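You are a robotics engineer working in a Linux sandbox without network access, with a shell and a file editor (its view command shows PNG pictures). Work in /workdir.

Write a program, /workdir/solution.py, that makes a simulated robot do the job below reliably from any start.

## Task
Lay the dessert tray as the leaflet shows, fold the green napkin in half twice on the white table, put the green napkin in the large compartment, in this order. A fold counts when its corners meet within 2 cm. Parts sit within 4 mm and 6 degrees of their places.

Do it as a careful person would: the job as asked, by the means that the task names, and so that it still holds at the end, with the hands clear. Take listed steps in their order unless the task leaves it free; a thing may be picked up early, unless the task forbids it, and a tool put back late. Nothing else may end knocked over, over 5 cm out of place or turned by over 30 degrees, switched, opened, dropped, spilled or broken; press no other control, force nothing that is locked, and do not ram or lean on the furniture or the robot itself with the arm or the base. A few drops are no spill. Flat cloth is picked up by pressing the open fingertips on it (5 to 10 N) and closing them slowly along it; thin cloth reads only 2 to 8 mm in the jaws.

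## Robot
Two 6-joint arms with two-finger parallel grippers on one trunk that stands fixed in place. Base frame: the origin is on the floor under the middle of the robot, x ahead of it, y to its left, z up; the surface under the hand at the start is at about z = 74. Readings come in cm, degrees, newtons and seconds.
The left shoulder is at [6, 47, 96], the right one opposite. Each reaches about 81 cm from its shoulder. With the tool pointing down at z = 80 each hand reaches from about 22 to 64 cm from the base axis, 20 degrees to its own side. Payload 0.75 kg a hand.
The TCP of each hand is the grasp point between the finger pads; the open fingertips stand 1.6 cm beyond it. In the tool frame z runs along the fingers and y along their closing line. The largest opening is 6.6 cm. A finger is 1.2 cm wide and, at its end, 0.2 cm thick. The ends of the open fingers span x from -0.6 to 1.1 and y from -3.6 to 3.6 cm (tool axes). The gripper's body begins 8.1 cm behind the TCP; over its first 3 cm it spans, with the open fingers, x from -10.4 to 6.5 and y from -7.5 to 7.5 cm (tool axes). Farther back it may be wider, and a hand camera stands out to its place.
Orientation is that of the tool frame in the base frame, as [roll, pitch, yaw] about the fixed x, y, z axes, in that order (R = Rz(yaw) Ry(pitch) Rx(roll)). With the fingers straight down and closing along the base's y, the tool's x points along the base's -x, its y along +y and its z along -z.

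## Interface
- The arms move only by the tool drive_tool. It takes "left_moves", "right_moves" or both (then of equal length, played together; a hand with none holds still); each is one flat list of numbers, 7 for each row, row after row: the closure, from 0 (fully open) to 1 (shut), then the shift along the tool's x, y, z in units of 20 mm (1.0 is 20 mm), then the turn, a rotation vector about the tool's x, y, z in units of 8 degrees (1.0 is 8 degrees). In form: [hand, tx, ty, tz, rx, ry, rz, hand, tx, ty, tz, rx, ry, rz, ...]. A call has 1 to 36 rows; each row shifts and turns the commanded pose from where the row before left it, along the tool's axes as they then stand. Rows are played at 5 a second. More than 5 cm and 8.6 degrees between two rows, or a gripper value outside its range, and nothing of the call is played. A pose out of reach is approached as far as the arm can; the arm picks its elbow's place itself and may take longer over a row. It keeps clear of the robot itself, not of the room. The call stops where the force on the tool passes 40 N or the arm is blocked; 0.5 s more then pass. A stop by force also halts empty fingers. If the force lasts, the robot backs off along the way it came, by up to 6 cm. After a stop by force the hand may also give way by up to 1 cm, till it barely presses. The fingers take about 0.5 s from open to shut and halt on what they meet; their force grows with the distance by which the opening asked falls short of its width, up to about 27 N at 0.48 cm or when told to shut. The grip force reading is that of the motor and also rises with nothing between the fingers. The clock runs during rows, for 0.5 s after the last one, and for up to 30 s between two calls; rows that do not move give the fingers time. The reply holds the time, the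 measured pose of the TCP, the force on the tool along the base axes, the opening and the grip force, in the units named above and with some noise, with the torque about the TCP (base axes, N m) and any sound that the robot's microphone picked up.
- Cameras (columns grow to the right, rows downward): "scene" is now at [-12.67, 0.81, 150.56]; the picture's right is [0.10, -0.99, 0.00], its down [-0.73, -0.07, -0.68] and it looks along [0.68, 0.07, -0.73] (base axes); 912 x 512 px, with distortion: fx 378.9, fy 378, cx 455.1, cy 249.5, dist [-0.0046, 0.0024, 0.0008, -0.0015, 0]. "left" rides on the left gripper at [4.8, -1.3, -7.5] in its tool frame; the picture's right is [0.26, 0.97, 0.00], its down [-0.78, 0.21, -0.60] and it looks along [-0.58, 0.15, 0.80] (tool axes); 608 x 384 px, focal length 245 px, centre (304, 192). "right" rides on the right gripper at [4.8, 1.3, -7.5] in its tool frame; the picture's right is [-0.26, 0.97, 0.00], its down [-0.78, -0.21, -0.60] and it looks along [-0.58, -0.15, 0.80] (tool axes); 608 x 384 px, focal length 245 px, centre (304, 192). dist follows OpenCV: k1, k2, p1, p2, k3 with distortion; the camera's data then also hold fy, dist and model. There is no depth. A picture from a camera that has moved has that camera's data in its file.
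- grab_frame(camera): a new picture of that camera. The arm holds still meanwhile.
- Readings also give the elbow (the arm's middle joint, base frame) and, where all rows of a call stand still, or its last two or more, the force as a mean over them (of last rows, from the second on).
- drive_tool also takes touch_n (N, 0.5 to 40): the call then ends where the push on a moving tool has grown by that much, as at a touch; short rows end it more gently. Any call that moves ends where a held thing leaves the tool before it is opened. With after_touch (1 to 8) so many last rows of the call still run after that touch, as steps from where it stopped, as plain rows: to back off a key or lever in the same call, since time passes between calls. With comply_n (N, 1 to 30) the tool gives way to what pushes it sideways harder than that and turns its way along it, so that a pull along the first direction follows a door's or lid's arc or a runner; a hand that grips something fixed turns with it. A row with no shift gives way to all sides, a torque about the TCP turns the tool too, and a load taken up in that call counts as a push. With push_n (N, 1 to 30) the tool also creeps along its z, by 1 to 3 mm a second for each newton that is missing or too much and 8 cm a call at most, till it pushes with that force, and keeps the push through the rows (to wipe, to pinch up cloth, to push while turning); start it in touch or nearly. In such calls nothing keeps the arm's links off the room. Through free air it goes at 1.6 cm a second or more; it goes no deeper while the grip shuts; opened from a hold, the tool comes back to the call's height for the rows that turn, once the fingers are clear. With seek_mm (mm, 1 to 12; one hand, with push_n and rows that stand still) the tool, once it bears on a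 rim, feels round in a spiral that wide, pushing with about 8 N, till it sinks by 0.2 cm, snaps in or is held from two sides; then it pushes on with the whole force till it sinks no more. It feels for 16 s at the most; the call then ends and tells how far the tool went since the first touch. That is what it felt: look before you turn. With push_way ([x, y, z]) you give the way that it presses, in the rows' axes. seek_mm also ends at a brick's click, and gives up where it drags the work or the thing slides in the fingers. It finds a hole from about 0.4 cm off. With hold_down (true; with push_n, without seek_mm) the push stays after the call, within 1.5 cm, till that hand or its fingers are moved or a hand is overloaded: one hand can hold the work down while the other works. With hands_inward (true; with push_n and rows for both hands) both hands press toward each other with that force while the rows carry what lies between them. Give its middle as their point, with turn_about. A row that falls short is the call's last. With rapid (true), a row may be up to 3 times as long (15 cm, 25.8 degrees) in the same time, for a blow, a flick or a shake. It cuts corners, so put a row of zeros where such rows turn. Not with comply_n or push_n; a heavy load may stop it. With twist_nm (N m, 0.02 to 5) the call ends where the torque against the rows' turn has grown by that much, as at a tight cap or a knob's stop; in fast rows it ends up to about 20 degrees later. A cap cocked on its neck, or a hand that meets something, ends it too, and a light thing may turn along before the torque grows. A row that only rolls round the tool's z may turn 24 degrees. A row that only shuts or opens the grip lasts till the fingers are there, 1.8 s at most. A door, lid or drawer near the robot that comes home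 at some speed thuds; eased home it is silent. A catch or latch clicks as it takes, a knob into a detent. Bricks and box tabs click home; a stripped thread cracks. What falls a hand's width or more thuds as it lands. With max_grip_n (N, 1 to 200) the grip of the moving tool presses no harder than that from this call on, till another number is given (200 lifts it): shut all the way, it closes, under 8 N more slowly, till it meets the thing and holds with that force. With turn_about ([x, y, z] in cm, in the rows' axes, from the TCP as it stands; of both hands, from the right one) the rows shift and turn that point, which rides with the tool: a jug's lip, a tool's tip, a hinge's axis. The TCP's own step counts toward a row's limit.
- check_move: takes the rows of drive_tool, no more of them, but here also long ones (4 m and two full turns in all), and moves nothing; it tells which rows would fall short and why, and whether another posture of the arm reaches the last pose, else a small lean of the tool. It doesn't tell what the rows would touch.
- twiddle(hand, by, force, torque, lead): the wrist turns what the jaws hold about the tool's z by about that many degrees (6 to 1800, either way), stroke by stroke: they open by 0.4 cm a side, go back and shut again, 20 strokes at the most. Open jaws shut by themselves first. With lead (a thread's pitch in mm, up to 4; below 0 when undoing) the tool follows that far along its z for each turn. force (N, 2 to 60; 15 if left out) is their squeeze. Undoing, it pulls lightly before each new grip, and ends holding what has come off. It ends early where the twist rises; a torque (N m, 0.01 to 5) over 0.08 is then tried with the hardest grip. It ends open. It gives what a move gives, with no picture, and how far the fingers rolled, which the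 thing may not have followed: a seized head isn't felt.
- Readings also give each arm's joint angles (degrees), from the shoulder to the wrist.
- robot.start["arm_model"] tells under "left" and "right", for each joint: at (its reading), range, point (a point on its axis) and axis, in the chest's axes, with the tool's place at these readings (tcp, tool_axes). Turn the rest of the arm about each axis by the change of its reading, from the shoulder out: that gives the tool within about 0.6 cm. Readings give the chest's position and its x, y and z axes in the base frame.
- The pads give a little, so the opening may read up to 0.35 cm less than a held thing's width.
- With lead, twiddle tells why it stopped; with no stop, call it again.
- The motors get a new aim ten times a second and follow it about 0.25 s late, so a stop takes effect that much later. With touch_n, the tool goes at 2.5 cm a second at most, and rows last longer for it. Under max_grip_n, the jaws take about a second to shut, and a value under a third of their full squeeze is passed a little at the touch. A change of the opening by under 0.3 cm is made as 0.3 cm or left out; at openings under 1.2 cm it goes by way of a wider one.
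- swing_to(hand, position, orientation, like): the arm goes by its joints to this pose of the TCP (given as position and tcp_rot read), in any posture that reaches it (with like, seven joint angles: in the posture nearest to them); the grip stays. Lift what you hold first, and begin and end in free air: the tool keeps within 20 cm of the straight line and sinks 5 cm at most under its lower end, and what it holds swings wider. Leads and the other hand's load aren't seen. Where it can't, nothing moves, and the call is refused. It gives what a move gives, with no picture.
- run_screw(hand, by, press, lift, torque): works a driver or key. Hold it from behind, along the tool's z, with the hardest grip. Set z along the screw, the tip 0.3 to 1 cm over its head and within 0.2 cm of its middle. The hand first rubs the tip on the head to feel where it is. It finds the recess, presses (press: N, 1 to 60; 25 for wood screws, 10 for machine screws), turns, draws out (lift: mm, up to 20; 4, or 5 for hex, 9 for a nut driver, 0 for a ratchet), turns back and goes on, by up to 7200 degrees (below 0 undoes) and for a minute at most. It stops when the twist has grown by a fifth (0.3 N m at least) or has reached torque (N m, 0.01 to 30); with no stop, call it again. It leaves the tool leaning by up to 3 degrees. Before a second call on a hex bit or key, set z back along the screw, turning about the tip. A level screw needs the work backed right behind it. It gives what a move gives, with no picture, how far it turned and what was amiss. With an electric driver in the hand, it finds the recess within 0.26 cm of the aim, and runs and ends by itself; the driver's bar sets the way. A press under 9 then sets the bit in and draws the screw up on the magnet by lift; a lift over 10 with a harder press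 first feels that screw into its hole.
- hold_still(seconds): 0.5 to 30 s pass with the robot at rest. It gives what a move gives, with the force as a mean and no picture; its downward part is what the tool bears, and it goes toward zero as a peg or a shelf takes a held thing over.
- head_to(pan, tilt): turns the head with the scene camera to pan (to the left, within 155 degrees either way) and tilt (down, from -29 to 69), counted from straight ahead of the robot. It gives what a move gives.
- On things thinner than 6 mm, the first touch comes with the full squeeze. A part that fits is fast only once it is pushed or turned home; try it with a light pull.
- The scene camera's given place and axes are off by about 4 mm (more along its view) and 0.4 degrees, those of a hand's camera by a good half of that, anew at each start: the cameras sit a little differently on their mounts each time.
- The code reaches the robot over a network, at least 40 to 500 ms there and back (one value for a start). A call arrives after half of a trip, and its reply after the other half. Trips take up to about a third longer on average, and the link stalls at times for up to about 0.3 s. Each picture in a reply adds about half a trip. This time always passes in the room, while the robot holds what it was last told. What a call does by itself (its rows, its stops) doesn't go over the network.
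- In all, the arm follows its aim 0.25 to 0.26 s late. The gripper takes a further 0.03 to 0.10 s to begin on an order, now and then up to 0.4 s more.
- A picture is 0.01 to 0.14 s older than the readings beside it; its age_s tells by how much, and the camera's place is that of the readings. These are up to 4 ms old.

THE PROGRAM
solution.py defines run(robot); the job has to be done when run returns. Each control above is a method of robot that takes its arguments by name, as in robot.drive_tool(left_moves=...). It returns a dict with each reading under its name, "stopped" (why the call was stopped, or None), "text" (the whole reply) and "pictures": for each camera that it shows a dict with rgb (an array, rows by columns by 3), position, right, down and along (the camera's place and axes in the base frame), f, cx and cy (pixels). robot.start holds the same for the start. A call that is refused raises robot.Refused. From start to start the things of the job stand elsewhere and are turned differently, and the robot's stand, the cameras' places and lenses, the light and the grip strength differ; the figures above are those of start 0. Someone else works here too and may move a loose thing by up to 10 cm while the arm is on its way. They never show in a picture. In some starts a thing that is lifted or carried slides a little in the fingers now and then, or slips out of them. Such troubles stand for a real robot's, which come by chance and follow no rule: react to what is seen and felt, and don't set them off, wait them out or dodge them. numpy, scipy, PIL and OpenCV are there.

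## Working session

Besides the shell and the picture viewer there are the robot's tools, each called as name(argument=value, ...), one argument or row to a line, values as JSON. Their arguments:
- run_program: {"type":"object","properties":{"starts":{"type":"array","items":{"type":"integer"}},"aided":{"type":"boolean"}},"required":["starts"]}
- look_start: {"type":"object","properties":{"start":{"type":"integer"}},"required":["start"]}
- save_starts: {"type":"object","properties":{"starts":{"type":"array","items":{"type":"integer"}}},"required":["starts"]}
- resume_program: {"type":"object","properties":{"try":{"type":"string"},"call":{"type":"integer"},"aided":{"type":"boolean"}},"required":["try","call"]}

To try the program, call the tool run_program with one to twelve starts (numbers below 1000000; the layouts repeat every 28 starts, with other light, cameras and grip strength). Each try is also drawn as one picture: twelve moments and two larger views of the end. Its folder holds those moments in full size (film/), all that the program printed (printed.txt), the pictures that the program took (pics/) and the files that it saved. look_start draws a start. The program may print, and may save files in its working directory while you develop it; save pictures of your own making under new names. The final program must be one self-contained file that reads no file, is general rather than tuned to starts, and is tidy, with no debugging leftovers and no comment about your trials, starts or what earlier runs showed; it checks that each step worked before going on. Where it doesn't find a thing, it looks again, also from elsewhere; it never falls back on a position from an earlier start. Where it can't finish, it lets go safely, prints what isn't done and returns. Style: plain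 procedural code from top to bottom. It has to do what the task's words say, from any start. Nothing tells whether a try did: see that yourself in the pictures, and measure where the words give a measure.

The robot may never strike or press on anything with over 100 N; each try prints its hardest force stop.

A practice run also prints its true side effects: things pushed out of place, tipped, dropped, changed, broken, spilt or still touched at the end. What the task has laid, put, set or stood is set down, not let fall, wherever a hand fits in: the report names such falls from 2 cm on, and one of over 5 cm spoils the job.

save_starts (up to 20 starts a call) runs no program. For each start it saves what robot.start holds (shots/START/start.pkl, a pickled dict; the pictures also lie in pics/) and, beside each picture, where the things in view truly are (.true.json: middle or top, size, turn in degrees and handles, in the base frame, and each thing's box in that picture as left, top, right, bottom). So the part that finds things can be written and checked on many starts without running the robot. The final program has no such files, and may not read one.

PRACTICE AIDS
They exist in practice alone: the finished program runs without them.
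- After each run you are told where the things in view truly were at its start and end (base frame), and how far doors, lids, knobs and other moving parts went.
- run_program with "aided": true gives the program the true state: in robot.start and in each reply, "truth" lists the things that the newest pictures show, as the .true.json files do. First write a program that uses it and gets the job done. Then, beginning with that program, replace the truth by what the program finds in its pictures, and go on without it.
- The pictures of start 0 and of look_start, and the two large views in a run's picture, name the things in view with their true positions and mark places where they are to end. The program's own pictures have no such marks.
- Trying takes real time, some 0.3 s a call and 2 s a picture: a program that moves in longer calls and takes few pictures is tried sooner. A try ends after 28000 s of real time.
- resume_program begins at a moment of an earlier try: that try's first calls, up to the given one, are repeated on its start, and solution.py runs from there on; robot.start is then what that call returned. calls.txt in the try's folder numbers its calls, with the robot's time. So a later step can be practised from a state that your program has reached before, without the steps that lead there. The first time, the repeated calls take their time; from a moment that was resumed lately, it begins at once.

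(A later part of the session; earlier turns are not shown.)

```bash
cd /workdir/dev; cat p5_cloth.py
```

```text
# ---------------------------------------------------------------- seeing the napkin

SIZE = 33.4                                     # of the napkin
TIPS = np.array([0.38, 0.0, TIP])               # the middle of the fingertips (tool frame)
PINCH = 5.4                                     # opening from which cloth is pinched up
MARGIN = 1.0                                    # of cloth round each fingertip
PRESS = 0.4                                     # aiming so far under the table presses with 5 to 10 N
HAND_BODY = hand_points(0)[48:]
ANY_TURN = (0, 15, -15, 30, -30, 45, -45, 180, 150, -150)      # of the left hand from a corner's bisector
ALONG_SIDE = (-45,)                             # the jaws close along the napkin's side edge


def cloth_map(pic, z=TABLE + 0.2):
    """The cells of the table that the napkin covers in this picture."""
    green = from_above(pic, pic["green"] * (pic["fingers"] == 0), z) > 0.12
    labels, count = ndimage.label(cv2.morphologyEx(np.uint8(green), cv2.MORPH_CLOSE, disc(0.75)))
    return ndimage.binary_fill_holes(labels == 1 + np.bincount(labels.ravel(), minlength=2)[1:].argmax())


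def outline(cloth):
    """Points round the cloth, a cell apart."""
    rings = cv2.findContours(np.uint8(cloth), cv2.RETR_EXTERNAL, cv2.CHAIN_APPROX_NONE)[0]
    ring = MAP_ORIGIN + CELL * max(rings, key=len)[:, 0, ::-1]
    ring = ndimage.gaussian_filter1d(ring, 1.2, axis=0, mode="wrap")
    length = np.cumsum(norm(ring - np.roll(ring, 1, 0)))
    return np.stack([np.interp(np.arange(0, length[-1], CELL), length, c, period=length[-1]) for c in ring.T], 1)


def cross(a, b):
    return a[..., 0] * b[..., 1] - a[..., 1] * b[..., 0]


def corners_of(ring):
    """The outline's corners: place, way inward, and how far each is from being sharp and square."""
    soft = ndimage.uniform_filter1d(ring, 5, axis=0, mode="wrap")
    a, b = np.roll(soft, 5, 0), np.roll(soft, -5, 0)
    u, v = unit(np.roll(soft, 14, 0) - a), unit(np.roll(soft, -14, 0) - b)
    angle = np.degrees(np.arctan2(cross(u, v), np.sum(u * v, 1))) * np.sign(-cross(ring, np.roll(ring, -1, 0)).sum()) % 360
    bend = norm(np.roll(ring, 10, 0) + np.roll(ring, -10, 0) - 2 * ring) * (angle < 150)
    found = []
    for k in np.flatnonzero((bend == ndimage.maximum_filter1d(bend, 17, mode="wrap")) & (bend > 1.5)):
        place = a[k] + u[k] * np.clip(cross(b[k] - a[k], v[k]) / cross(u[k], v[k]), -2, 0)
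        found.append({"place": place, "inward": unit(u[k] + v[k]), "angle": angle[k], "index": k,
                      "blunt": norm(ring - place).min()})
    return found


def strays(ring, a, b):
    """How far the outline is, at the most, from the line between two places."""
    return max(norm(ring - point).min() for point in np.linspace(a, b, 24)[1:-1])


def area(cloth):
    """How much of the table the napkin covers, as a share of its own size."""
    return cloth.sum() * (CELL / SIZE) ** 2


def stripe(pic, cloth, through, way, reach=4.0):
    """The points, from edge to edge, of the napkin's white stripe that runs this way near that place."""
    F, aside, along = rot_z(way)[:2, :2], np.arange(-reach - 0.75, reach + 0.8, CELL), np.arange(-22, 22, 2 * CELL)
    points = through + np.stack(np.meshgrid(along, aside, indexing="ij"), -1) @ F.T
    pale = np.log(0.06 + sample(pic["rgb"][..., 0], project(pic, np.dstack([points, np.full(points.shape[:2], TABLE + 0.3)]))))
    points = points[:, 3:-3]
    score = np.clip(pale[:, 3:-3] - np.maximum(pale[:, :-6], pale[:, 6:]), 0, 0.4) * on_map(cloth, points)
    jump = 0.03 * (np.arange(score.shape[1])[:, None] - np.arange(score.shape[1])) ** 2
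    for k in range(1, len(score)):
        score[k] += (score[k - 1] - jump).max(1)
    path = [score[-1].argmax()]
    for row in score[-2::-1]:
        path.append((row - jump[path[-1]]).argmax())
    line = ndimage.zoom(ndimage.gaussian_filter1d(points[np.arange(len(path)), path[::-1]], 1.5, axis=0), (4, 1), order=1)
    return line[on_map(cloth, line)]


# ---------------------------------------------------------------- handling cloth

def fingertips(hand):
    p, R = tcp(hand)
    return p + R @ TIPS


def holds_cloth(*hands):
    return all(S["closure"][hand] == 1 and width(hand) > 0.05 for hand in hands)


def hand_pose(hand, place, yaw, level_tips=False, opening=0.0):
    """The cost and the pose of the most upright hand whose fingertips are at that place."""
    options = []
    for lean in (0, 10, -10, 20, -20, 30, -30, 40, 48, 56):
        R = tool_axes(yaw, lean, None if level_tips else bearing(hand, place))
        p = place - R @ TIPS + 0.47 * abs(R[2, 0]) * UP
        body, spare = p + hand_points(opening)[12:] @ R.T, ease(hand, p, R)
        blocked = spare < 0 or (body[:, 2] < on_map(S["relief"], body)).any()
        options.append(((lean / 30) ** 2 + 4 * np.exp(-spare / 10) + 1000 * blocked, (p, R)))
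    return min(options, key=lambda option: option[0])


def plan_pinch(hand, cloth, corner, turns):
    """The cost, spot and yaw of the pinch nearest to a corner that has both fingertips well on the cloth."""
    depth = CELL * ndimage.distance_transform_edt(cloth)
    spots = MAP_XY[(norm(MAP_XY - corner["place"]) < 9) & (depth > MARGIN)]
    plans = [(1000, None, None)]
    for turn in turns:
        yaw = heading(corner["inward"]) + SIDE[hand] * turn
        tip = PINCH / 2 * rot_z(yaw)[:2, 1]
        good = spots[np.minimum(on_map(depth, spots + tip), on_map(depth, spots - tip)) > MARGIN]
        if len(good):
            spot = good[norm(good - corner["place"]).argmin()]
            cost = hand_pose(hand, at(spot, TABLE), yaw, True, OPENING)[0]
            plans.append((cost + norm(spot - corner["place"]) / 2 + min(abs(turn) / 45, 2), spot, yaw))
    return min(plans, key=lambda plan: plan[0])


def hover(poses, cloth):
    """Bring the open hands over their poses; returns their pictures, or None if the napkin lies otherwise now."""
    for hand in poses:
        S["closure"][hand] = 1 - PINCH / OPENING
    travel({hand: within_reach(hand, p + 4.5 * UP - R[:, 2], R) for hand, (p, R) in poses.items()}, alone=False)
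    L.tag='above'
    pics = {hand: look(hand) for hand in poses}
    L.tag=''
    for hand, pic in pics.items():
        shown = (from_above(pic, pic["fingers"], TABLE, 1) == 0) & (norm(MAP_XY - poses[hand][0][:2]) < 12)
        differ = (cloth_map(pic) != cloth) & shown
        note("differ", CELL * ndimage.distance_transform_edt(differ).max())
        if cv2.erode(np.uint8(differ), disc(3.0)).any():
            return None
    return pics


def pinch(poses, exact=False):
    """Press the open fingertips on the cloth and close them along it; tells whether it is held."""
    move({hand: [(p + (1.2 if exact else 0.8) * UP, R)] for hand, (p, R) in poses.items()}, step=1.2, rest=1)
    for hand, (p, R) in poses.items() if exact else []:
        settle(hand, p + 0.7 * UP, -UP, within=0.1, press=1.4)
    free = {hand: S["reply"][hand + "_force"][2] for hand in poses}
    move({hand: [(p - PRESS * UP, R)] for hand, (p, R) in poses.items()}, step=0.5, rest=1)
    for _ in range(2):
        light = [hand for hand in poses if S["reply"][hand + "_force"][2] - free[hand] < 5]
        if light:
            drive({hand: [np.r_[S["closure"][hand], -0.2 * UP @ poses[hand][1], 0, 0, 0]] for hand in light})
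    [note("press", hand, "lean", int(np.degrees(np.arcsin(-R[2, 0]))), "f", S["reply"][hand + "_force"][2] - free[hand], (fingertips(hand) - p - R @ TIPS) @ rot_z(heading(-R[:, 0]))) for hand, (p, R) in poses.items()]
    if set_jaws(poses, 0, 4):
        set_jaws(poses, 0)
    [note("shut", hand, width(hand), (fingertips(hand) - p - R @ TIPS) @ rot_z(heading(-R[:, 0]))) for hand, (p, R) in poses.items()]
    move({hand: [(tcp(hand)[0] + (2 + PRESS) * UP, R)] for hand, (p, R) in poses.items()}, step=1.0)
    return holds_cloth(*poses)


def take_corners(cloth, corners, turns):
    """Pinch up a corner with each of these hands; tells whether they are held."""
    poses = {}
    for hand, corner in corners.items():
        cost, spot, yaw = plan_pinch(hand, cloth, corner, turns)
        if cost >= 1000:
            return False
        S["twist"][hand] = wrap(yaw - heading(corner["inward"]))
        poses[hand] = hand_pose(hand, at(spot, TABLE), yaw, True, OPENING)[1]
    return bool(hover(poses, cloth)) and pinch(poses)


def hands_apart():
    return norm(fingertips("left") - fingertips("right"))


def let_go(*hands):
    """Lower what these hands hold to the table, open them and lift them clear."""
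    high = [hand for hand in hands if holds_cloth(hand) and fingertips(hand)[2] > TABLE + 4]
    if high:
        guide([{hand: (at(np.maximum(fingertips(hand)[:2], [S["edge"] + 16, S["lane"] + 8]), z), heading(-tcp(hand)[1][:, 0]))
                for hand in high} for z in (fingertips(high[0])[2], TABLE + 3.5)])
    set_jaws(hands, PINCH, 3)
    move({hand: [within_reach(hand, tcp(hand)[0] + 5 * UP - 2 * tcp(hand)[1][:, 2], tcp(hand)[1])] for hand in hands}, step=1.5)


def guide(stops, step=2.0, rest=1):
    """Take the fingertips through places; each stop gives a hand's place and yaw. Tells whether the cloth is kept."""
    routes = {hand: [hand_pose(hand, *stop[hand])[1] for stop in stops] for hand in stops[0]}
    move({hand: way(hand, *route[0]) + route[1:] for hand, route in routes.items()}, step, rest)
    return holds_cloth(*routes)


def find_room():
    """Note the y at which the right hand can work clear of the tray, and how far out both hands can go."""
    S["relief"] = cv2.dilate(relief(without=NAPKIN), disc(1.5))
    rows = (MAP_XY[:, 0, 0] > S["edge"] + 2) & (MAP_XY[:, 0, 0] < S["edge"] + 30)
    taken = (S["relief"][rows] > TABLE).any(0) & (MAP_XY[0, :, 1] < 0)
    S["lane"] = max(MAP_XY[0, taken, 1].max(initial=-99) + 6.5, -6.0)
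    S["far"] = min(60, 45.5 + before_leaflet(np.linspace([50, -10], [50, 30])).min())


def trail():
    """Let the napkin hang from the left hand, then draw it out along the table, so that a corner trails."""
    start, out = np.array([S["edge"] + 7, S["lane"] + 2]), rot_z(68)[:2, 0]
    yaw = -100 + S["twist"]["left"]
    return (guide([{"left": (at(fingertips("left"), TABLE + 16), heading(-tcp("left")[1][:, 0]))}], 3.5, 0)
            and guide([{"left": (at(start + 6 * out, TABLE + 42), yaw)}], 3.5, 3)
            and guide([{"left": (at(start + far * out, TABLE + z), yaw)} for far, z in ((0, 39), (17, 22), (35, 3), (38, 1))], 2.5))


def abreast(x, z, span):
    """A stop with both hands side by side, z above the table."""
    return {hand: (np.array([x, S["lane"] + span * (hand == "left"), TABLE + z]), -45 * SIDE[hand] + S["twist"][hand])
            for hand in SIDE}


def hang_and_lay(span, release=True):
    """Lift the napkin with both hands, hold it taut and lay it down away from the robot."""
    lifted = {hand: (at(fingertips(hand), TABLE + 16), heading(-tcp(hand)[1][:, 0])) for hand in SIDE}
    near, far = S["edge"] + 1, min(S["edge"] + 31, S["far"] - 2)
    ok = guide([lifted], 3.0, 0) and guide([abreast(near + 2, 33, span)], 3.0, 3)
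    snapshot('hang')
    path = [(0, 29), (0.05, 26.3), (0.25, 25), (0.48, 22), (0.7, 16), (0.9, 8), (1, 1.5)]
    ok = ok and guide([abreast(near + share * (far - near), z, span) for share, z in path], 2.5)
    if ok and release:
        set_jaws(SIDE, 2.0, 2)
        guide([abreast(far + 3, 1.0, span), abreast(far + 3, 5, span)], 1.5, 0)
    return ok


def ridge_options(hand, stop, flip, former):
    """The best ways for a hand to hold its end of a ridge of cloth: cost, lean, pose and the hand's points."""
    middle, way, span, wish = stop
    options, inward = [], -90 * SIDE[hand]
    for lean, roll in itertools.product(range(-32, 49, 8), [0] if former is None else range(-50, 51, 10)):
        F = rot_z(way - 90) @ rot_y(-roll)
        R = F @ tool_axes(inward + flip, lean, inward)
        p = middle + SIDE[hand] * span / 2 * F[:, 1] - R @ TIPS + 0.47 * abs(np.sin(np.radians(lean))) * UP
        spare, body = ease(hand, p, R), p + HAND_BODY @ R.T
        blocked = spare < 0 or (body[:, 2] < on_map(S["relief"], body) + 0.5).any()
        cost = (lean / 40) ** 2 + ((roll - wish) / 25) ** 2 + 4 * np.exp(-spare / 8)
        if not blocked:
            options.append({"cost": cost + (0 if former is None else (lean - former) / 20) ** 2,
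                            "lean": lean, "roll": roll, "pose": (p, R), "body": body})
    return options


def plan_ridge(stops, sides=None):
    """The cost and the poses with which both hands take a ridge through stops (middle, way, length, roll)."""
    plans = []
    for flips in sides or itertools.product((0, 180), repeat=2):
        total, leans, poses = 0, (None, None), {hand: [] for hand in SIDE}
        for stop in stops:
            pairs = [(left["cost"] + right["cost"] + ((left["roll"] - right["roll"]) / 20) ** 2, left, right)
                     for left, right in itertools.product(*map(ridge_options, SIDE, [stop] * 2, flips, leans))]
            walls = rot_z(stop[1]) @ np.column_stack([rot_y(tilt)[:, 0] for tilt in range(-50, 51, 10)])
            for cost, left, right in sorted(pairs, key=lambda pair: pair[0]):
                if ((left["body"] @ walls).min(0) - (right["body"] @ walls).max(0)).max() > 2:
                    break
            else:
                break
            total, leans = total + cost, (left["lean"], right["lean"])
            poses["left"].append(left["pose"])
            poses["right"].append(right["pose"])
        else:
            rolls = [[inverse(hand, *pose)[5] for pose in poses[hand]] for hand in SIDE]
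            plans.append((total + 1000 * (abs(np.diff(rolls)).max() > 150), poses))
    return min(plans, key=lambda plan: plan[0], default=(1000, {hand: [] for hand in SIDE}))


def fold_along(cloth, spots, span, end, ways, sense, travel_by, sides=None):
    """Pinch a stripe at two spots, lift it till the halves hang together and lay them down on their side.

    The ridge comes to lie at end, along one of the ways; with sense 1 it is drawn toward the robot, with -1 away.
    """
    middle, start, length = np.mean(spots, axis=0), heading(spots[1] - spots[0]), norm(spots[1] - spots[0])
    path = [(travel_by, 17, 0.2), (travel_by - 1, 15, 0.3), (travel_by - 4.5, 13.9, 0.5), (travel_by / 2 + 2, 13.1, 0.7),
            (10, 11.8, 0.9), (6, 9, 1), (2, 5, 1), (0, 1.5, 1)]
    plans = []
    for way in ways:
        back = sense * rot_z(way - 90)[:2, 0]
        stops = [(at(middle, TABLE), start, length, 0),
                 (at(0.8 * middle + 0.2 * (end + 19 * back), TABLE + 13), start + 0.2 * wrap(way - start), span, 0)]
        stops += [(at(end + far * back, TABLE + z), way, span, 40 * sense * roll) for far, z, roll in path]
        plans.append((*plan_ridge(stops, sides), back))
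    cost, poses, back = min(plans, key=lambda plan: plan[0])
    note("FOLD", cost, np.array(spots).ravel(), length, start, heading(back), [[int(np.degrees(np.arcsin(R[:2,2]@back))) for p,R in poses[h][2::3]] for h in SIDE])
    pics = cost < 1000 and hover({hand: poses[hand][0] for hand in SIDE}, cloth)
    if not pics:
        return False
    aims, aside = {}, rot_z(start)[:, 1]
    for hand, spot in zip(("right", "left"), spots):
        line = stripe(pics[hand], cloth_map(pics[hand]), spot, start, 2.5)
        line = line[abs((line - spot) @ rot_z(start)[:2, 0]) < 1.0]
        if len(line) == 0:
            return False
        aims[hand] = poses[hand][0][0] + np.median((line - spot) @ aside[:2]) * aside, poses[hand][0][1]
        note("aim", hand, aims[hand][0] + aims[hand][1] @ TIPS, np.median((line - spot) @ aside[:2]))
    rel('fpre',start+90)
    if pinch(aims, exact=True):
        rel('fheld',start+90)
        move({hand: poses[hand][1:3] for hand in SIDE}, step=1.5, rest=5)
    rel('fhang',heading(back))
    if holds_cloth(*SIDE):
        move({hand: poses[hand][3:] for hand in SIDE}, step=1.5, rest=1)
    rel('fdown',heading(back))
    if not holds_cloth(*SIDE):
        return False
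    if sides:
        return True
    set_jaws(SIDE, 2.0, 2)
    move({hand: [(p - 5 * R[:, 2] - at(back, 0), R), (p - 6 * R[:, 2] + 6 * UP, R)]
          for hand in SIDE for p, R in poses[hand][-1:]}, step=1.2)
    rel('ffree',heading(back))
    return True


def middle_stripe(pic, cloth):
    """The stripe across the middle of the napkin, if that lies open enough to be folded along it."""
    ring, middle = outline(cloth), MAP_XY[cloth].mean(0)
    if area(cloth) < 0.62:
        return None
    near = np.median(ring[(abs(ring[:, 1] - middle[1]) < 12) & (ring[:, 0] < middle[0]), 0])
    line = stripe(pic, cloth, np.array([near + 15.5, middle[1]]), 90)
    chord = line[-1] - line[0]
    depths = [CELL * on_map(cloth, line[k] + np.outer(np.arange(0, 20, CELL), s * rot_z(heading(chord))[:2, 1])).sum()
              for k in (24, -25) for s in (1, -1)]
    note("STRIPE", norm(chord), np.ptp(cross(line, unit(chord))), np.array(depths), heading(chord))
    if norm(chord) > 30.8 and np.ptp(cross(line, unit(chord))) < 1.5 and min(depths[::2]) > 13 and min(depths) > 7:
        return line
    return None


def spread_out():
    """Open the napkin out; returns the cells that it covers and its middle stripe."""
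    passes = 0
    for _ in range(8):
        held = [hand for hand in SIDE if holds_cloth(hand)]
        park(*[hand for hand in SIDE if hand not in held])
        L.tag='state'
        pic = look("scene")
        L.tag=''
        cloth = cloth_map(pic)
        ring = outline(cloth)
        corners = [corner for corner in corners_of(ring)
                   if all(norm(corner["place"] - fingertips(hand)[:2]) > 12 for hand in held)]
        note("STATE", held, area(cloth), [(c['place'].round().tolist(), int(c['angle'])) for c in corners])
        line = None if held else middle_stripe(pic, cloth)
        if line is not None:
            return cloth, line
        near = {hand: {"place": ring[(ring @ [1, -SIDE[hand]]).argmin()], "inward": unit(np.array([1, -SIDE[hand]]))}
                for hand in SIDE}
        apart = near["left"]["place"] - near["right"]["place"]
        if (not held and passes < 3 and area(cloth) > 0.5 and 24 < norm(apart) < 36
                and all(plan_pinch(hand, cloth, near[hand], ALONG_SIDE)[0] < 100 for hand in SIDE)):
            passes += 1
            if take_corners(cloth, near, ALONG_SIDE):
                hang_and_lay(np.clip(hands_apart() + 2, 26, 30.3))
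            let_go(*SIDE)
        elif not held:
            passes = 0
            tips = corners + [{"place": p, "inward": unit(ring.mean(0) - p)} for p in ring[::20]]
            tip = min(tips, key=lambda tip: plan_pinch("left", cloth, tip, ANY_TURN)[0] - norm(tip["place"] - ring.mean(0)))
            if not (take_corners(cloth, {"left": tip}, ANY_TURN) and trail()):
                let_go("left")
        else:
            both = len(held) == 2
            hand, other, turns = ("left", "right", ALONG_SIDE) if both else ("right", "left", ANY_TURN)

            def cost(corner):
                far = norm(corner["place"] - fingertips(other)[:2])
                return ((abs(far - 28) if both else -far) / 2 + abs(corner["angle"] - 90) / 10 + 2 * corner["blunt"]
                        + plan_pinch(hand, cloth, corner, turns)[0] / 2)

            corner = min(corners, key=cost, default=None)
            going = (corner and cost(corner) < 100 and area(cloth) < 0.52 and (not both or let_go(hand) or True)
                     and take_corners(cloth, {hand: corner}, turns)
                     and hang_and_lay(min(hands_apart() + 2, 30) if both else min(hands_apart() + 4, 39), both))
            if both or not going:
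                let_go(*SIDE)
    raise Unfinished("the napkin could not be spread out")
```

```bash
cd /workdir/dev; cat p2_see.py; cat xc.py x2.py x7.py x10.py x12.py
```

```text
# ---------------------------------------------------------------- pictures

# A finger's two outline edges, from its tip backward: tool x, distance from the gripping face, tool z.
FINGER_EDGES = np.array([[[0.854, 0.174, 1.6], [1.457, 1.478, -1.4]],
                         [[-0.102, -0.007, 1.6], [-1.161, 0.284, -1.4]]])


def given_axes(shot):
    u, _, v = np.linalg.svd(np.column_stack([shot["right"], shot["down"], shot["along"]]))
    return u @ v


def prepare(camera, shot):
    """A picture without distortion and colour cast, in which the table's brightness is about 1."""
    lens = np.array([[shot["f"], 0, shot["cx"] - 0.5], [0, shot.get("fy", shot["f"]), shot["cy"] - 0.5],
                     [0, 0, 1]])
    rgb = np.asarray(shot["rgb"], np.float32)
    if shot.get("dist") is not None:
        maps = cv2.initUndistortRectifyMap(lens, np.array(shot["dist"], float), None, lens,
                                           rgb.shape[1::-1], cv2.CV_32FC1)
        rgb = np.clip(cv2.remap(rgb, *maps, cv2.INTER_CUBIC, borderMode=cv2.BORDER_REPLICATE), 0, 255)
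    rgb = cv2.GaussianBlur(rgb, (0, 0), 0.7)
    some = rgb[::4, ::4].reshape(-1, 3)
    pale = some[(some.min(1) > 0.62 * some.max(1)) & (some[:, 1] > 80) & (some.max(1) < 250)]
    if len(pale) > 300:
        S["white"][camera] = np.median(pale[pale[:, 1] >= np.median(pale[:, 1])], axis=0)
    rgb = rgb / S["white"][camera]
    red, green, blue = np.moveaxis(np.log(rgb + 0.06), 2, 0)
    pic = {"camera": camera, "lens": lens, "rgb": rgb, "light": rgb @ np.float32([0.3, 0.6, 0.1]),
           "warm": red - blue, "rosy": red + blue - 2 * green, "green": green - np.maximum(red, blue - 0.1),
           "given": (np.array(shot["position"], float), given_axes(shot))}
    pic["vivid"], pic["hue"] = cv2.cartToPolar(pic["warm"], pic["rosy"], angleInDegrees=True)
    pic["wood"] = ((pic["warm"] > 0.2) & (green - blue > 0.07) & (pic["light"] < 0.45 + pic["warm"])).astype(np.float32)
    pic["fingers"] = np.zeros(rgb.shape[:2], np.float32)
    if camera in SIDE:
        offset, turn = S["mount"][camera]
        R = pic["given"][1] @ turn.T
        pic["joints"], pic["gap"] = inverse(camera, pic["given"][0] - R @ offset, R), width(camera)
        for side in (-1, 1):
            (a, a2), (b, b2) = project(pic, finger_edges(pic, side), mount(camera, S["error"][camera]))
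            wedge = np.int32([a + 900 * unit(a2 - a), a, b, b + 900 * unit(b2 - b)])
            cv2.fillPoly(pic["fingers"], [wedge], 1.0)
            cv2.line(pic["fingers"], np.int32(a + 165 * unit(a2 - a)).tolist(), wedge[0].tolist(), 1.0, 60)
        pic["fingers"] = cv2.dilate(pic["fingers"], np.ones((5, 5)))
    pic["eye"] = eye(pic, S["error"][camera])
    return pic


def look(camera):
    return prepare(camera, S["robot"].grab_frame(camera=camera)["pictures"][camera])


def mount(hand, error):
    """A hand camera's true place and axes in its tool frame."""
    offset, turn = S["mount"][hand]
    return offset + error[6:9], rot_vec(error[9:12]) @ turn


def eye(pic, error):
    """The true place and axes of the camera that took the picture."""
    if pic["camera"] not in SIDE:
        return pic["given"][0] + error[:3], rot_vec(error[3:]) @ pic["given"][1]
    p, R = forward(pic["camera"], pic["joints"] + error[:6])
    offset, turn = mount(pic["camera"], error)
    return p + R @ offset, R @ turn


def project(pic, points, view=None):
    place, axes = pic["eye"] if view is None else view
    q = (points - place) @ axes @ pic["lens"].T
    return np.where(q[..., 2:] > 0.5, q[..., :2] / np.maximum(q[..., 2:], 0.5), -1e4)


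def on_level(pic, pixels, z, view=None):
    """Where the rays through the pixels reach the height z."""
    place, axes = pic["eye"] if view is None else view
    pixels = np.asarray(pixels, float)
    rays = np.concatenate([pixels, np.ones_like(pixels[..., :1])], -1) @ (axes @ np.linalg.inv(pic["lens"])).T
    return place + rays * (z - place[2]) / np.minimum(rays[..., 2:], -1e-3)


def sample(layer, pixels, outside=0.0):
    return ndimage.map_coordinates(layer, [pixels[..., 1], pixels[..., 0]], order=1, cval=outside)


def across(pic, points, along, outward, view=None):
    """Pixels of points on an edge, the edge's outward normals there and the pixels to a cm outward."""
    pixels = project(pic, points, view)
    run = unit(project(pic, points + 0.05 * along, view) - pixels)
    normals = np.stack([run[:, 1], -run[:, 0]], 1)
    scale = np.sum((project(pic, points + 0.05 * outward, view) - pixels) * normals, 1) / 0.05
    return pixels, normals * np.sign(scale)[:, None], abs(scale)


def snap(pixels, normals, reach, response, least):
    """Shift each pixel along its normal to where response(pixels) peaks; also which of them found one."""
    steps = np.arange(-reach, reach + 0.1, 0.5)
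    values = response(pixels[:, None] + steps[:, None] * normals[:, None])
    best, each = values.argmax(1), np.arange(len(pixels))
    k = np.clip(best, 1, len(steps) - 2)
    before, peak, after = values[each, k - 1], values[each, k], values[each, k + 1]
    shift = steps[k] + np.clip(0.25 * (before - after) / np.minimum(before + after - 2 * peak, -1e-6), -1, 1)
    return pixels + shift[:, None] * normals, (k == best) & (peak > least)


def finger_edges(pic, side):
    return (FINGER_EDGES + [0, pic["gap"] / 2, 0]) * [1, side, 1]


def match_fingers(pics, reach=18):
    """Points on the fingers' edges (tool frame), with the pixels and normals at which they are seen."""
    pic, light = pics[0], np.mean([p["light"] for p in pics], axis=0)
    points, along, outward = [], [], []
    for side in (-1, 1):
        edges = finger_edges(pic, side)
        for edge, other in (edges, edges[::-1]):
            for t in np.linspace(0.1, 0.9, 6):
                points.append(edge[0] + t * (edge[1] - edge[0]))
                along.append(edge[1] - edge[0])
                outward.append(edge[1] - other[1])
    view = mount(pic["camera"], S["error"][pic["camera"]])
    pixels, normals, _ = across(pic, np.array(points), np.array(along), np.array(outward), view)
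    n = normals[:, None]
    pixels, ok = snap(pixels, normals, reach,
                      lambda q: (sample(light, q + n) - sample(light, q - n))
                      * (sample(light, q - 3 * n) < 0.5), 0.06)
    return np.array(points)[ok], pixels[ok], normals[ok]


# ---------------------------------------------------------------- the tray

TRAY_HALF = np.array([11.3, 18.5])
TRAY_FLOOR = 0.6
RINGS = [(-7.0, 3.0, 1.2, 0.4), (0.5, 2.405, 1.2, 0.4), (7.4, 2.117, 0.9, 0.2)]      # u, radius, top, width
RING_ROW = -8.52
COMPARTMENT = np.array([0.0, 7.2, TRAY_FLOOR])
RIM_TOP, RIM_FOOT = -1, -2


def tray_outline():
    """Points on the tray's ridges and outer edges (tray frame), their normals and each ridge's width."""
    rows = []
    for u, radius, top, wide in RINGS:
        for a in np.arange(0, 360, 12):
            rows.append([*([u, RING_ROW, top] + radius * rot_z(a)[:, 0]), *rot_z(a)[:, 0], wide])
    lines = [((-9.5, -3.785, 1.87), (9.5, -3.785, 1.87), (0, 1, 0), 0.6, 20)]
    for s in (-1, 1):
        v = -15.01 + 2.05 * s
        lines.append(((-6, v, 0.89), (6, v, 0.89), (0, 1, 0), 0.25, 14))
        lines.append(((6.94 * s, -16.4, 0.89), (6.94 * s, -13.6, 0.89), (1, 0, 0), 0.25, 5))
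        for kind, z, inset in ((RIM_TOP, 1.74, 0.0), (RIM_FOOT, 0.2, 0.17)):
            u, v = s * (TRAY_HALF - inset)
            lines.append(((u, -16.5, z), (u, 16.5, z), (s, 0, 0), kind, 28))
            lines.append(((-9.3, v, z), (9.3, v, z), (0, s, 0), kind, 16))
    for a, b, normal, kind, count in lines:
        rows += [[*point, *normal, kind] for point in np.linspace(a, b, count)]
    rows = np.array(rows, float)
    return rows[:, :3], rows[:, 3:6], rows[:, 6]


TRAY_POINTS, TRAY_NORMALS, TRAY_KINDS = tray_outline()


def from_tray(points, tray=None):
    tray = S["tray"] if tray is None else tray
    return np.asarray(points, float) @ rot_z(tray[2]).T + at(tray, TABLE)


def in_tray(points):
    return (np.asarray(points, float) - at(S["tray"], TABLE)) @ rot_z(S["tray"][2])


def match_tray(pic, view, tray, reach):
    """The tray's points that the picture shows, with the pixels and normals at which it shows them."""
    points, outward = from_tray(TRAY_POINTS, tray), TRAY_NORMALS @ rot_z(tray[2]).T
    pixels, normals, scale = across(pic, points, np.cross(outward, UP), outward, view)
    facing = np.sum((view[0] - points) * outward, 1) / (view[0][2] - TABLE)
    shown = (TRAY_KINDS > 0) | np.where(TRAY_KINDS == RIM_TOP, facing < 0, facing > 0.25)
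    light, wood, n = pic["light"], pic["wood"], normals[:, None]
    crest = np.clip(0.3 * TRAY_KINDS * scale, 0, 5)[:, None, None] * n
    flank = np.clip(0.5 * TRAY_KINDS * scale + 1.2, 1.5, 8)[:, None, None] * n

    def response(q):
        a, b = (sample(light, q + s * crest) - sample(light, q + s * flank) for s in (-1, 1))
        ridge = (np.minimum(a, b) / 2 + (a + b) / 4) / (sample(light, q) + 0.03)
        ridge *= sample(wood, q + flank) * sample(wood, q - flank)
        rim = (sample(light, q + n) - sample(light, q - n)) * 0.5
        rim *= sample(wood, q - 4 * n) * (1 - sample(wood, q + 4 * n, 1))
        return np.where(TRAY_KINDS[:, None] > 0, ridge, rim) * (sample(pic["fingers"], q, 1) == 0)

    pixels, ok = snap(pixels, normals, reach, response, 0.03)
    return TRAY_POINTS[ok & shown], pixels[ok & shown], normals[ok & shown]


def misfit(pic, view, points, pixels, normals):
    return np.sum((project(pic, points, view) - pixels) * normals, 1)


def tamed(residuals, scale):
    """Residuals whose squares grow only slowly beyond scale, so that wrong matches count little."""
    return np.sign(residuals) * scale * np.sqrt(np.log1p((residuals / scale) ** 2))


def fit_tray(pic, tray, reaches, slack=(1e-3, 1e-3), view=None):
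    """Fit the tray's place and turn; the camera may give way by slack (cm, degrees)."""
    place, axes = pic["eye"] if view is None else view
    x = np.zeros(9)
    spread = np.repeat([3.0, *slack], 3)

    def view_of(x):
        return place + x[3:6], rot_vec(x[6:]) @ axes

    for reach in reaches:
        points, pixels, normals = match_tray(pic, view_of(x), tray + x[:3], reach)

        def residuals(x):
            off = misfit(pic, view_of(x), from_tray(points, tray + x[:3]), pixels, normals)
            return np.r_[tamed(off, reach / 5), x / spread]

        fit = least_squares(residuals, x, max_nfev=15)
        x = fit.x
    good = abs(fit.fun[:-9]) < reach / 4
    return tray + x[:3], view_of(x), (points[good], pixels[good], normals[good])


CELL = 0.25                                     # cm to a cell of the maps of the table
MAP_ORIGIN = np.array([15.0, -75.0])
MAP_XY = MAP_ORIGIN + CELL * np.stack(np.mgrid[:340, :620], -1)


def from_above(pic, layer, z, outside=0.0):
    """A layer of the picture as a map of the level z; rows run along x, columns along y."""
    return sample(layer.astype(np.float32), project(pic, np.dstack([MAP_XY, np.full(MAP_XY.shape[:2], z)])),
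                  outside)


def find_tray(pic):
    """Search the scene picture for the tray; None if it is not seen."""
    wood = ndimage.binary_opening(from_above(pic, pic["wood"], TABLE + 1) > 0.5, iterations=2)
    labels, count = ndimage.label(ndimage.binary_fill_holes(wood))
    fits = []
    for k in 1 + np.flatnonzero(np.bincount(labels.ravel(), minlength=count + 1)[1:] * CELL ** 2 > 350):
        middle, size, turn = cv2.minAreaRect(MAP_XY[labels == k].astype(np.float32))
        if abs(np.sort(size) - 2 * TRAY_HALF - 1).max() < 4:
            for half_turn in (0, 180):
                guess = np.array([*middle, wrap(turn + half_turn + 90 * (size[0] > size[1]))])
                tray, _, matches = fit_tray(pic, guess, (6, 4, 2.5), (0.1, 0.1))
                fits.append((len(matches[0]), list(tray)))
    return np.array(max(fits)[1]) if fits and max(fits)[0] > 60 else None


def sight_tray(pic):
    """Match the tray in a hand camera's picture whose axes may be off by several degrees."""
    grid = np.stack(np.mgrid[4:pic["light"].shape[1]:8, 4:pic["light"].shape[0]:8], -1).reshape(-1, 2)
    grid = grid[sample(pic["fingers"], grid) == 0]
    wood, (place, axes) = sample(pic["wood"], grid) > 0.5, pic["eye"]

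    def overlap(turn):
        seen = in_tray(on_level(pic, grid, TABLE + 1, (place, axes @ rot_vec(turn))))
        return np.sum((abs(seen[:, :2]) < TRAY_HALF + 0.2).all(1) == wood)

    turn = max(itertools.product(range(-8, 9, 2), range(-8, 9, 2), range(-6, 7, 3)), key=overlap)
    return fit_tray(pic, S["tray"], (14, 10, 7, 5, 3, 2.5), (0.5, 3), (place, axes @ rot_vec(turn)))[2]
import pickle,glob,os,time
START=int(os.getcwd().split('start')[-1].split('_')[0]) if 'start' in os.getcwd() else 0
def restore(robot):
    f=f"/workdir/dev/ck/{START}_{robot.start['t']:.1f}.pkl"
    if os.path.exists(f): st=pickle.load(open(f,'rb'))
    else:
        fs=glob.glob(f"/workdir/dev/ck/{START}_*.pkl");f=min(fs,key=lambda f:abs(float(f.split('_')[-1][:-4])-robot.start['t']));print('nearest',f,robot.start['t']);st=pickle.load(open(f,'rb'))
    S.update(st);S.update(robot=robot,reply=robot.start)
def ck(tag):
    if "/tmp/" in os.getcwd(): return
    r=S['robot'].hold_still(seconds=0.5);S['reply']=r
    pickle.dump({a:b for a,b in S.items() if a not in('robot','reply')},open(f"/workdir/dev/ck/{START}_{r['t']:.1f}.pkl",'wb'));note('CHECKPOINT',tag,r['t'])
def snapshot(tag,*cams):
    L.tag=tag
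    for c in cams or ['scene']: S['robot'].grab_frame(camera=c)
    L.tag='';t=L.truth[NAPKIN];note(tag,'open',t['lies_open'],'top',t['top_z'],np.array(t['own_corners']).round(1).tolist(),'w',width('left'),width('right'),'real',round(time.time()-L.t0))
    return np.array(t['own_corners'])
def quick_start(robot):
    begin(robot);S.update(pickle.load(open(f'/workdir/dev/cal/{START}.pkl','rb')))
    overview();T=L.truth;S['tray']=np.r_[T[TRAY]['centre'][:2],T[TRAY]['yaw']]
    for k,n in list(enumerate([GLASS,JUG,LID,CHERRY,MACARON,SPOON]))*2:
        if k==0 and S['reply']['t']>8: overview()
        t=T[n];part=PARTS[n]
        if t["centre"][1]<(-20 if k<2 else -14) or t["centre"][1]>60 or on_tray(np.array(t["centre"])): continue
        pose=standing(at(t['centre'],TABLE),t['yaw']);o=[]
        for hand in SIDE:
            for lean in(0,20,40,55,-20,-40):
                for turn in ((0,180) if n==SPOON else range(0,360,20)):
                    p,R=grasp_pose(n,pose,lean,turn);e=ease(hand,p,R);o.append((abs(lean)/20+4*np.exp(-e/10)+1000*(e<0),hand,p,R))
        c,hand,p,R=min(o,key=lambda c:c[0])
        park(*[h for h in SIDE if h!=hand])
        g=from_tray([(-7,0.5,-7,7.4,7.4,0)[k],(-8.5,-8.5,-15,-15,-8.5,-15)[k],0.8]) if hand=='right' else np.array([62-5*k,82,74.3])
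        g=g+(p[2]-TABLE)*UP;Q=rot_z(bearing(hand,g)-bearing(hand,p))@R
        S['closure'][hand]=0.0
        move({hand:[(at(tcp(hand)[0],max(88,tcp(hand)[0][2])),tcp(hand)[1])]+[within_reach(hand,at(q,max(88,q[2])),Z) for q,Z in way(hand,p-7*R[:,2],R)]+[(p,R)]},step=4.5)
        grip(hand,20)
        move({hand:[within_reach(hand,at(p,88),R),within_reach(hand,at(g,88),Q),within_reach(hand,g,Q)]},step=4.5)
        set_jaws([hand],OPENING)
        if hand=='left': t['centre'][1]=80
    set_jaws(list(SIDE),OPENING,max_grip_n=200)
    note('cleared',S['reply']['t'],time.time()-L.t0)
def main(robot):
    begin(robot);survey()
    note(S['tray'],S['edge'],S['leaflet'],S['error'])
    names=list(PARTS)
    pull=tray_shortfall();note('pull',pull)
    if pull: slide_tray(pull)
    for k,n in enumerate(names):
        try: lay(n,names[k:])
        except Unfinished as e: print('UNFINISHED',e);break
    if pull and L.truth[TRAY]['yaw']<78: slide_tray(-pull)
    take_stock([])
    T=L.truth;t=T[TRAY]
    for n in names:
        m=PARTS[n]['on'] if PARTS[n]['on']!=TRAY else n;e=(np.array(T[n]['centre'])-t['centre'])[:2]@rot_z(t['yaw'])[:2,:2]-PARTS[m]['place'][:2]
        print('RESULT',n[-3:],'%.0f,%.0f'%tuple(e*10),*(['y%d'%wrap(T[n]['yaw']-t['yaw'])] if n in(JUG,SPOON) else []),*(['TILT',T[n]['tilt']] if T[n]['tilt'] else []))
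def rect(cloth):
    m,s,a=cv2.minAreaRect(MAP_XY[cloth].astype(np.float32));k=round(a/90);return np.array(m),np.array(s[::-1] if k%2 else s),a-90*k
def gaps(tag):
    park(*SIDE);C=snapshot(tag);note('GAPS',tag,np.array([norm(C[i]-C[j]) for i,j in((0,1),(1,2),(2,3),(3,0),(0,2),(1,3))]).round(1));ck(tag);return C
def corners(cam='scene'):
    S['robot'].grab_frame(camera=cam);return np.array(L.truth[NAPKIN]['own_corners'])
def rel(tag,inward):
    L.tag=tag;C=corners();L.tag='';D=(C-(fingertips('right')+fingertips('left'))/2*[1,1,0])@rot_z(inward);note(tag,' along',D[:,0].round(1),'aside',D[:,1].round(1),'z',(D[:,2]-TABLE).round(1),width('left'),width('right'),hands_apart())
def second():
    pic=look('scene');cloth=cloth_map(pic);m,s,a=rect(cloth);note('rect',m,s,a)
    line=stripe(pic,cloth,m,a);spots=[line[abs(norm(line-line[0])-d).argmin()] for d in(2.0,13.0)]
    ok=fold_along(cloth,spots,11.3,np.array([min(S['edge']+27,54,S['far']-4),S['lane']+4]),[55,65],-1,24)
    gaps('fold2');return ok
def main(robot):
    quick_start(robot);S.update(twist={});find_room();note('lane',S['lane'],S['far'])
    cloth,line=spread_out();ck('spread')
    spots=[line[abs(norm(line-tip)-1.5).argmin()] for tip in line[[0,-1]]];x=max(35,S['edge']+5)
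    ok=fold_along(cloth,spots,30.0,np.array([x,S['lane']+10]),[90,100],1,min(25,S['far']-x))
    gaps('fold1')
    if ok: second()
def relay(end,way=90,travel_by=23,span=30):
    path = [(travel_by-8, 13, 0.2),(travel_by, 17, 0.2), (travel_by - 1, 15, 0.3), (travel_by - 4.5, 13.9, 0.5), (travel_by / 2 + 2, 13.1, 0.7),
            (10, 11.8, 0.9), (6, 9, 1), (2, 5, 1), (0, 1.5, 1)]
    back=rot_z(way-90)[:2,0]
    cost,poses=plan_ridge([(at((fingertips('left')+fingertips('right'))/2,TABLE+2),90,span,40)]*2+[(at(end + far * back-[0,8*far/23], TABLE + z), way, span, 40 * roll) for far, z, roll in path])
    note('relay',cost,[turn_of(tcp(h)[1].T@poses[h][1][1]) for h in SIDE])
    move({hand: poses[hand][2:4] for hand in SIDE}, step=2.5, rest=3)
    move({hand: poses[hand][4:] for hand in SIDE}, step=1.5, rest=1)
def swing_pose(C,alpha,beta,r,flip,tilt=0,z0=1.2):
    F=rot_z(alpha)@rot_x(beta)@rot_z(-alpha)
    G=at(C,TABLE)+F@rot_z(80)[:,0]*r;G[2]=max(G[2],TABLE+z0)
    yaw=heading(-F[:,1])+flip
    for lag in range(0,90,5):
        R=rot_y(-tilt)@tool_axes(yaw+lag,10*(alpha<44),bearing('left',G));q=inverse('left',G-R@TIPS,R)
        if -120<q[5]<163: break
    return G-R@TIPS,R
def show(tag):
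    L.tag='s'+tag;C=corners();L.tag='';note(tag,C.round(1).tolist(),'G',fingertips('left'))
def swing(stops):
    G=fingertips('left');C=(G+fingertips('right'))[:2]/2-[2.2,0];flip=180*round(wrap(heading(-tcp('left')[1][:,0])+90)/180)
    set_jaws(['right'],2.0,2);p,R=tcp('right');move({'right':[(p-5*R[:,2]-[1,0,0],R),(p-6*R[:,2]+[0,-5,8],R)]},step=1.5);park('right')
    show('0')
    for a,b,r,tilt in stops:
        P=swing_pose(C,a,b,r,flip,tilt);note(a,b,'ease',ease('left',*P),inverse('left',*P)[5])
        move({'left':[P]},step=1.2);show(f'{a}_{b}')
    set_jaws(['left'],2.0,2);p,R=tcp('left');move({'left':[(p-5*R[:,2]-[1,0,0],R),(p-6*R[:,2]+[0,0,8],R)]},step=1.5)
    gaps('swung')
def first():
    pic=look('scene');cloth=cloth_map(pic);line=middle_stripe(pic,cloth)
    spots=[line[abs(norm(line-tip)-1.5).argmin()] for tip in line[[0,-1]]];x=max(35,S['edge']+5)
    ok=fold_along(cloth,spots,30.0,np.array([x,12]),[90],1,min(23,S['far']-x),[(0,0)]);ck('held');return ok
def main(robot):
    restore(robot);first()
    swing([(45,45,15,25),(45,90,15,0),(45,130,15,0),(42,160,15,0),(30,165,15,0),(20,168,15,0),(10,170,15,15),(4,173,15,30),(0,180,15,35)])
def gather(hand,pin,inward,depth=0.3,opening=6.6,n=8):
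    w=rot_z(inward)[:,0]
    c,(p,R)=min((hand_pose(hand,at(pin,TABLE)-opening/2*w,inward+s,True,OPENING) for s in(90,-90)),key=lambda o:o[0])
    S['closure'][hand]=1-opening/OPENING
    travel({hand:within_reach(hand,p+5*UP,R)},alone=False)
    move({hand:[(p+0.8*UP,R)]},step=1.5,rest=1);f0=S['reply'][hand+'_force'][2]
    move({hand:[(p-depth*UP,R)]},step=0.5,rest=1);f1=S['reply'][hand+'_force'][2]
    drive({hand:[np.r_[c,opening/2/n*w@R/2,0,0,0] for c in np.linspace(S['closure'][hand],1,n+1)[1:]]+[[1,0,0,0,0,0,0]]});S['closure'][hand]=1
    yaw=heading(-R[:,0])
    note('GATHER',c,int(yaw),'lean',int(np.degrees(np.arcsin(-R[2,0]))),'f',f1-f0,'tips',fingertips(hand)-at(pin,TABLE),'w',width(hand))
    return yaw
def kk(tag,cam='scene'):
    L.tag='s'+tag;C=corners(cam);L.tag='';note(tag,'K',C.mean(0).round(1),(C-C.mean(0))[:,:2].round(1).tolist(),'gap',max(norm(a-b) for a in C for b in C),'open',L.truth[NAPKIN]['lies_open'],width('right'))
def do_swing():
    G=fingertips('left');C=(G+fingertips('right'))[:2]/2-[2.2,0]
    set_jaws(['right'],2.0,2);p,R=tcp('right');move({'right':[(p-5*R[:,2]-[1,0,0],R),(p-6*R[:,2]+[0,-22,12],R)]},step=2.5)
    move({'left':[swing_pose(C,a,b,r,0,t) for a,b,r,t in [(45,45,15,25),(42,90,15,0),(32,120,15,0),(22,135,15,0),(12,147,15,0),(4,160,15,15),(0,172,15.2,30),(-0.5,180,15.3,35)]]},step=1.5)
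    set_jaws(['left'],2.0,2);p,R=tcp('left');move({'left':[(p-5*R[:,2]-[1,0,0],R),(p-6*R[:,2]+[0,0,8],R)]},step=1.5)
    gaps('swung');return C
def main(robot):
    restore(robot);do_swing()
    ring=outline(cloth_map(look('scene')));C=ring[(ring@[1,-1]).argmin()];note('C',C);o=rot_z(-45)[:2,0]
    pin=C+4.5*o;yaw=gather('right',pin,-45);kk('g');kk('g','right')
    guide([{'right':(at(pin+a*o,TABLE+z),yaw)} for a,z in((0,2),(1.5,7),(5,12))],1.5,1);kk('half')
    guide([{'right':(at(pin+a*o,TABLE+z),yaw)} for a,z in((11,17),(18,22))],1.5,4);kk('hang');kk('hang','right')
    guide([{'right':(at(pin+a*o,TABLE+z),yaw)} for a,z in((24,21),(21,18.5),(15,17),(8,13))],1.5);kk('down1')
    guide([{'right':(at(pin+a*o,TABLE+z),yaw)} for a,z in((3,7),(0,1.2))],1.5);kk('down2')
    set_jaws(['right'],4,3);p,R=tcp('right');move({'right':[(p+6*UP,R)]},step=1.2);park('right');kk('end')
```

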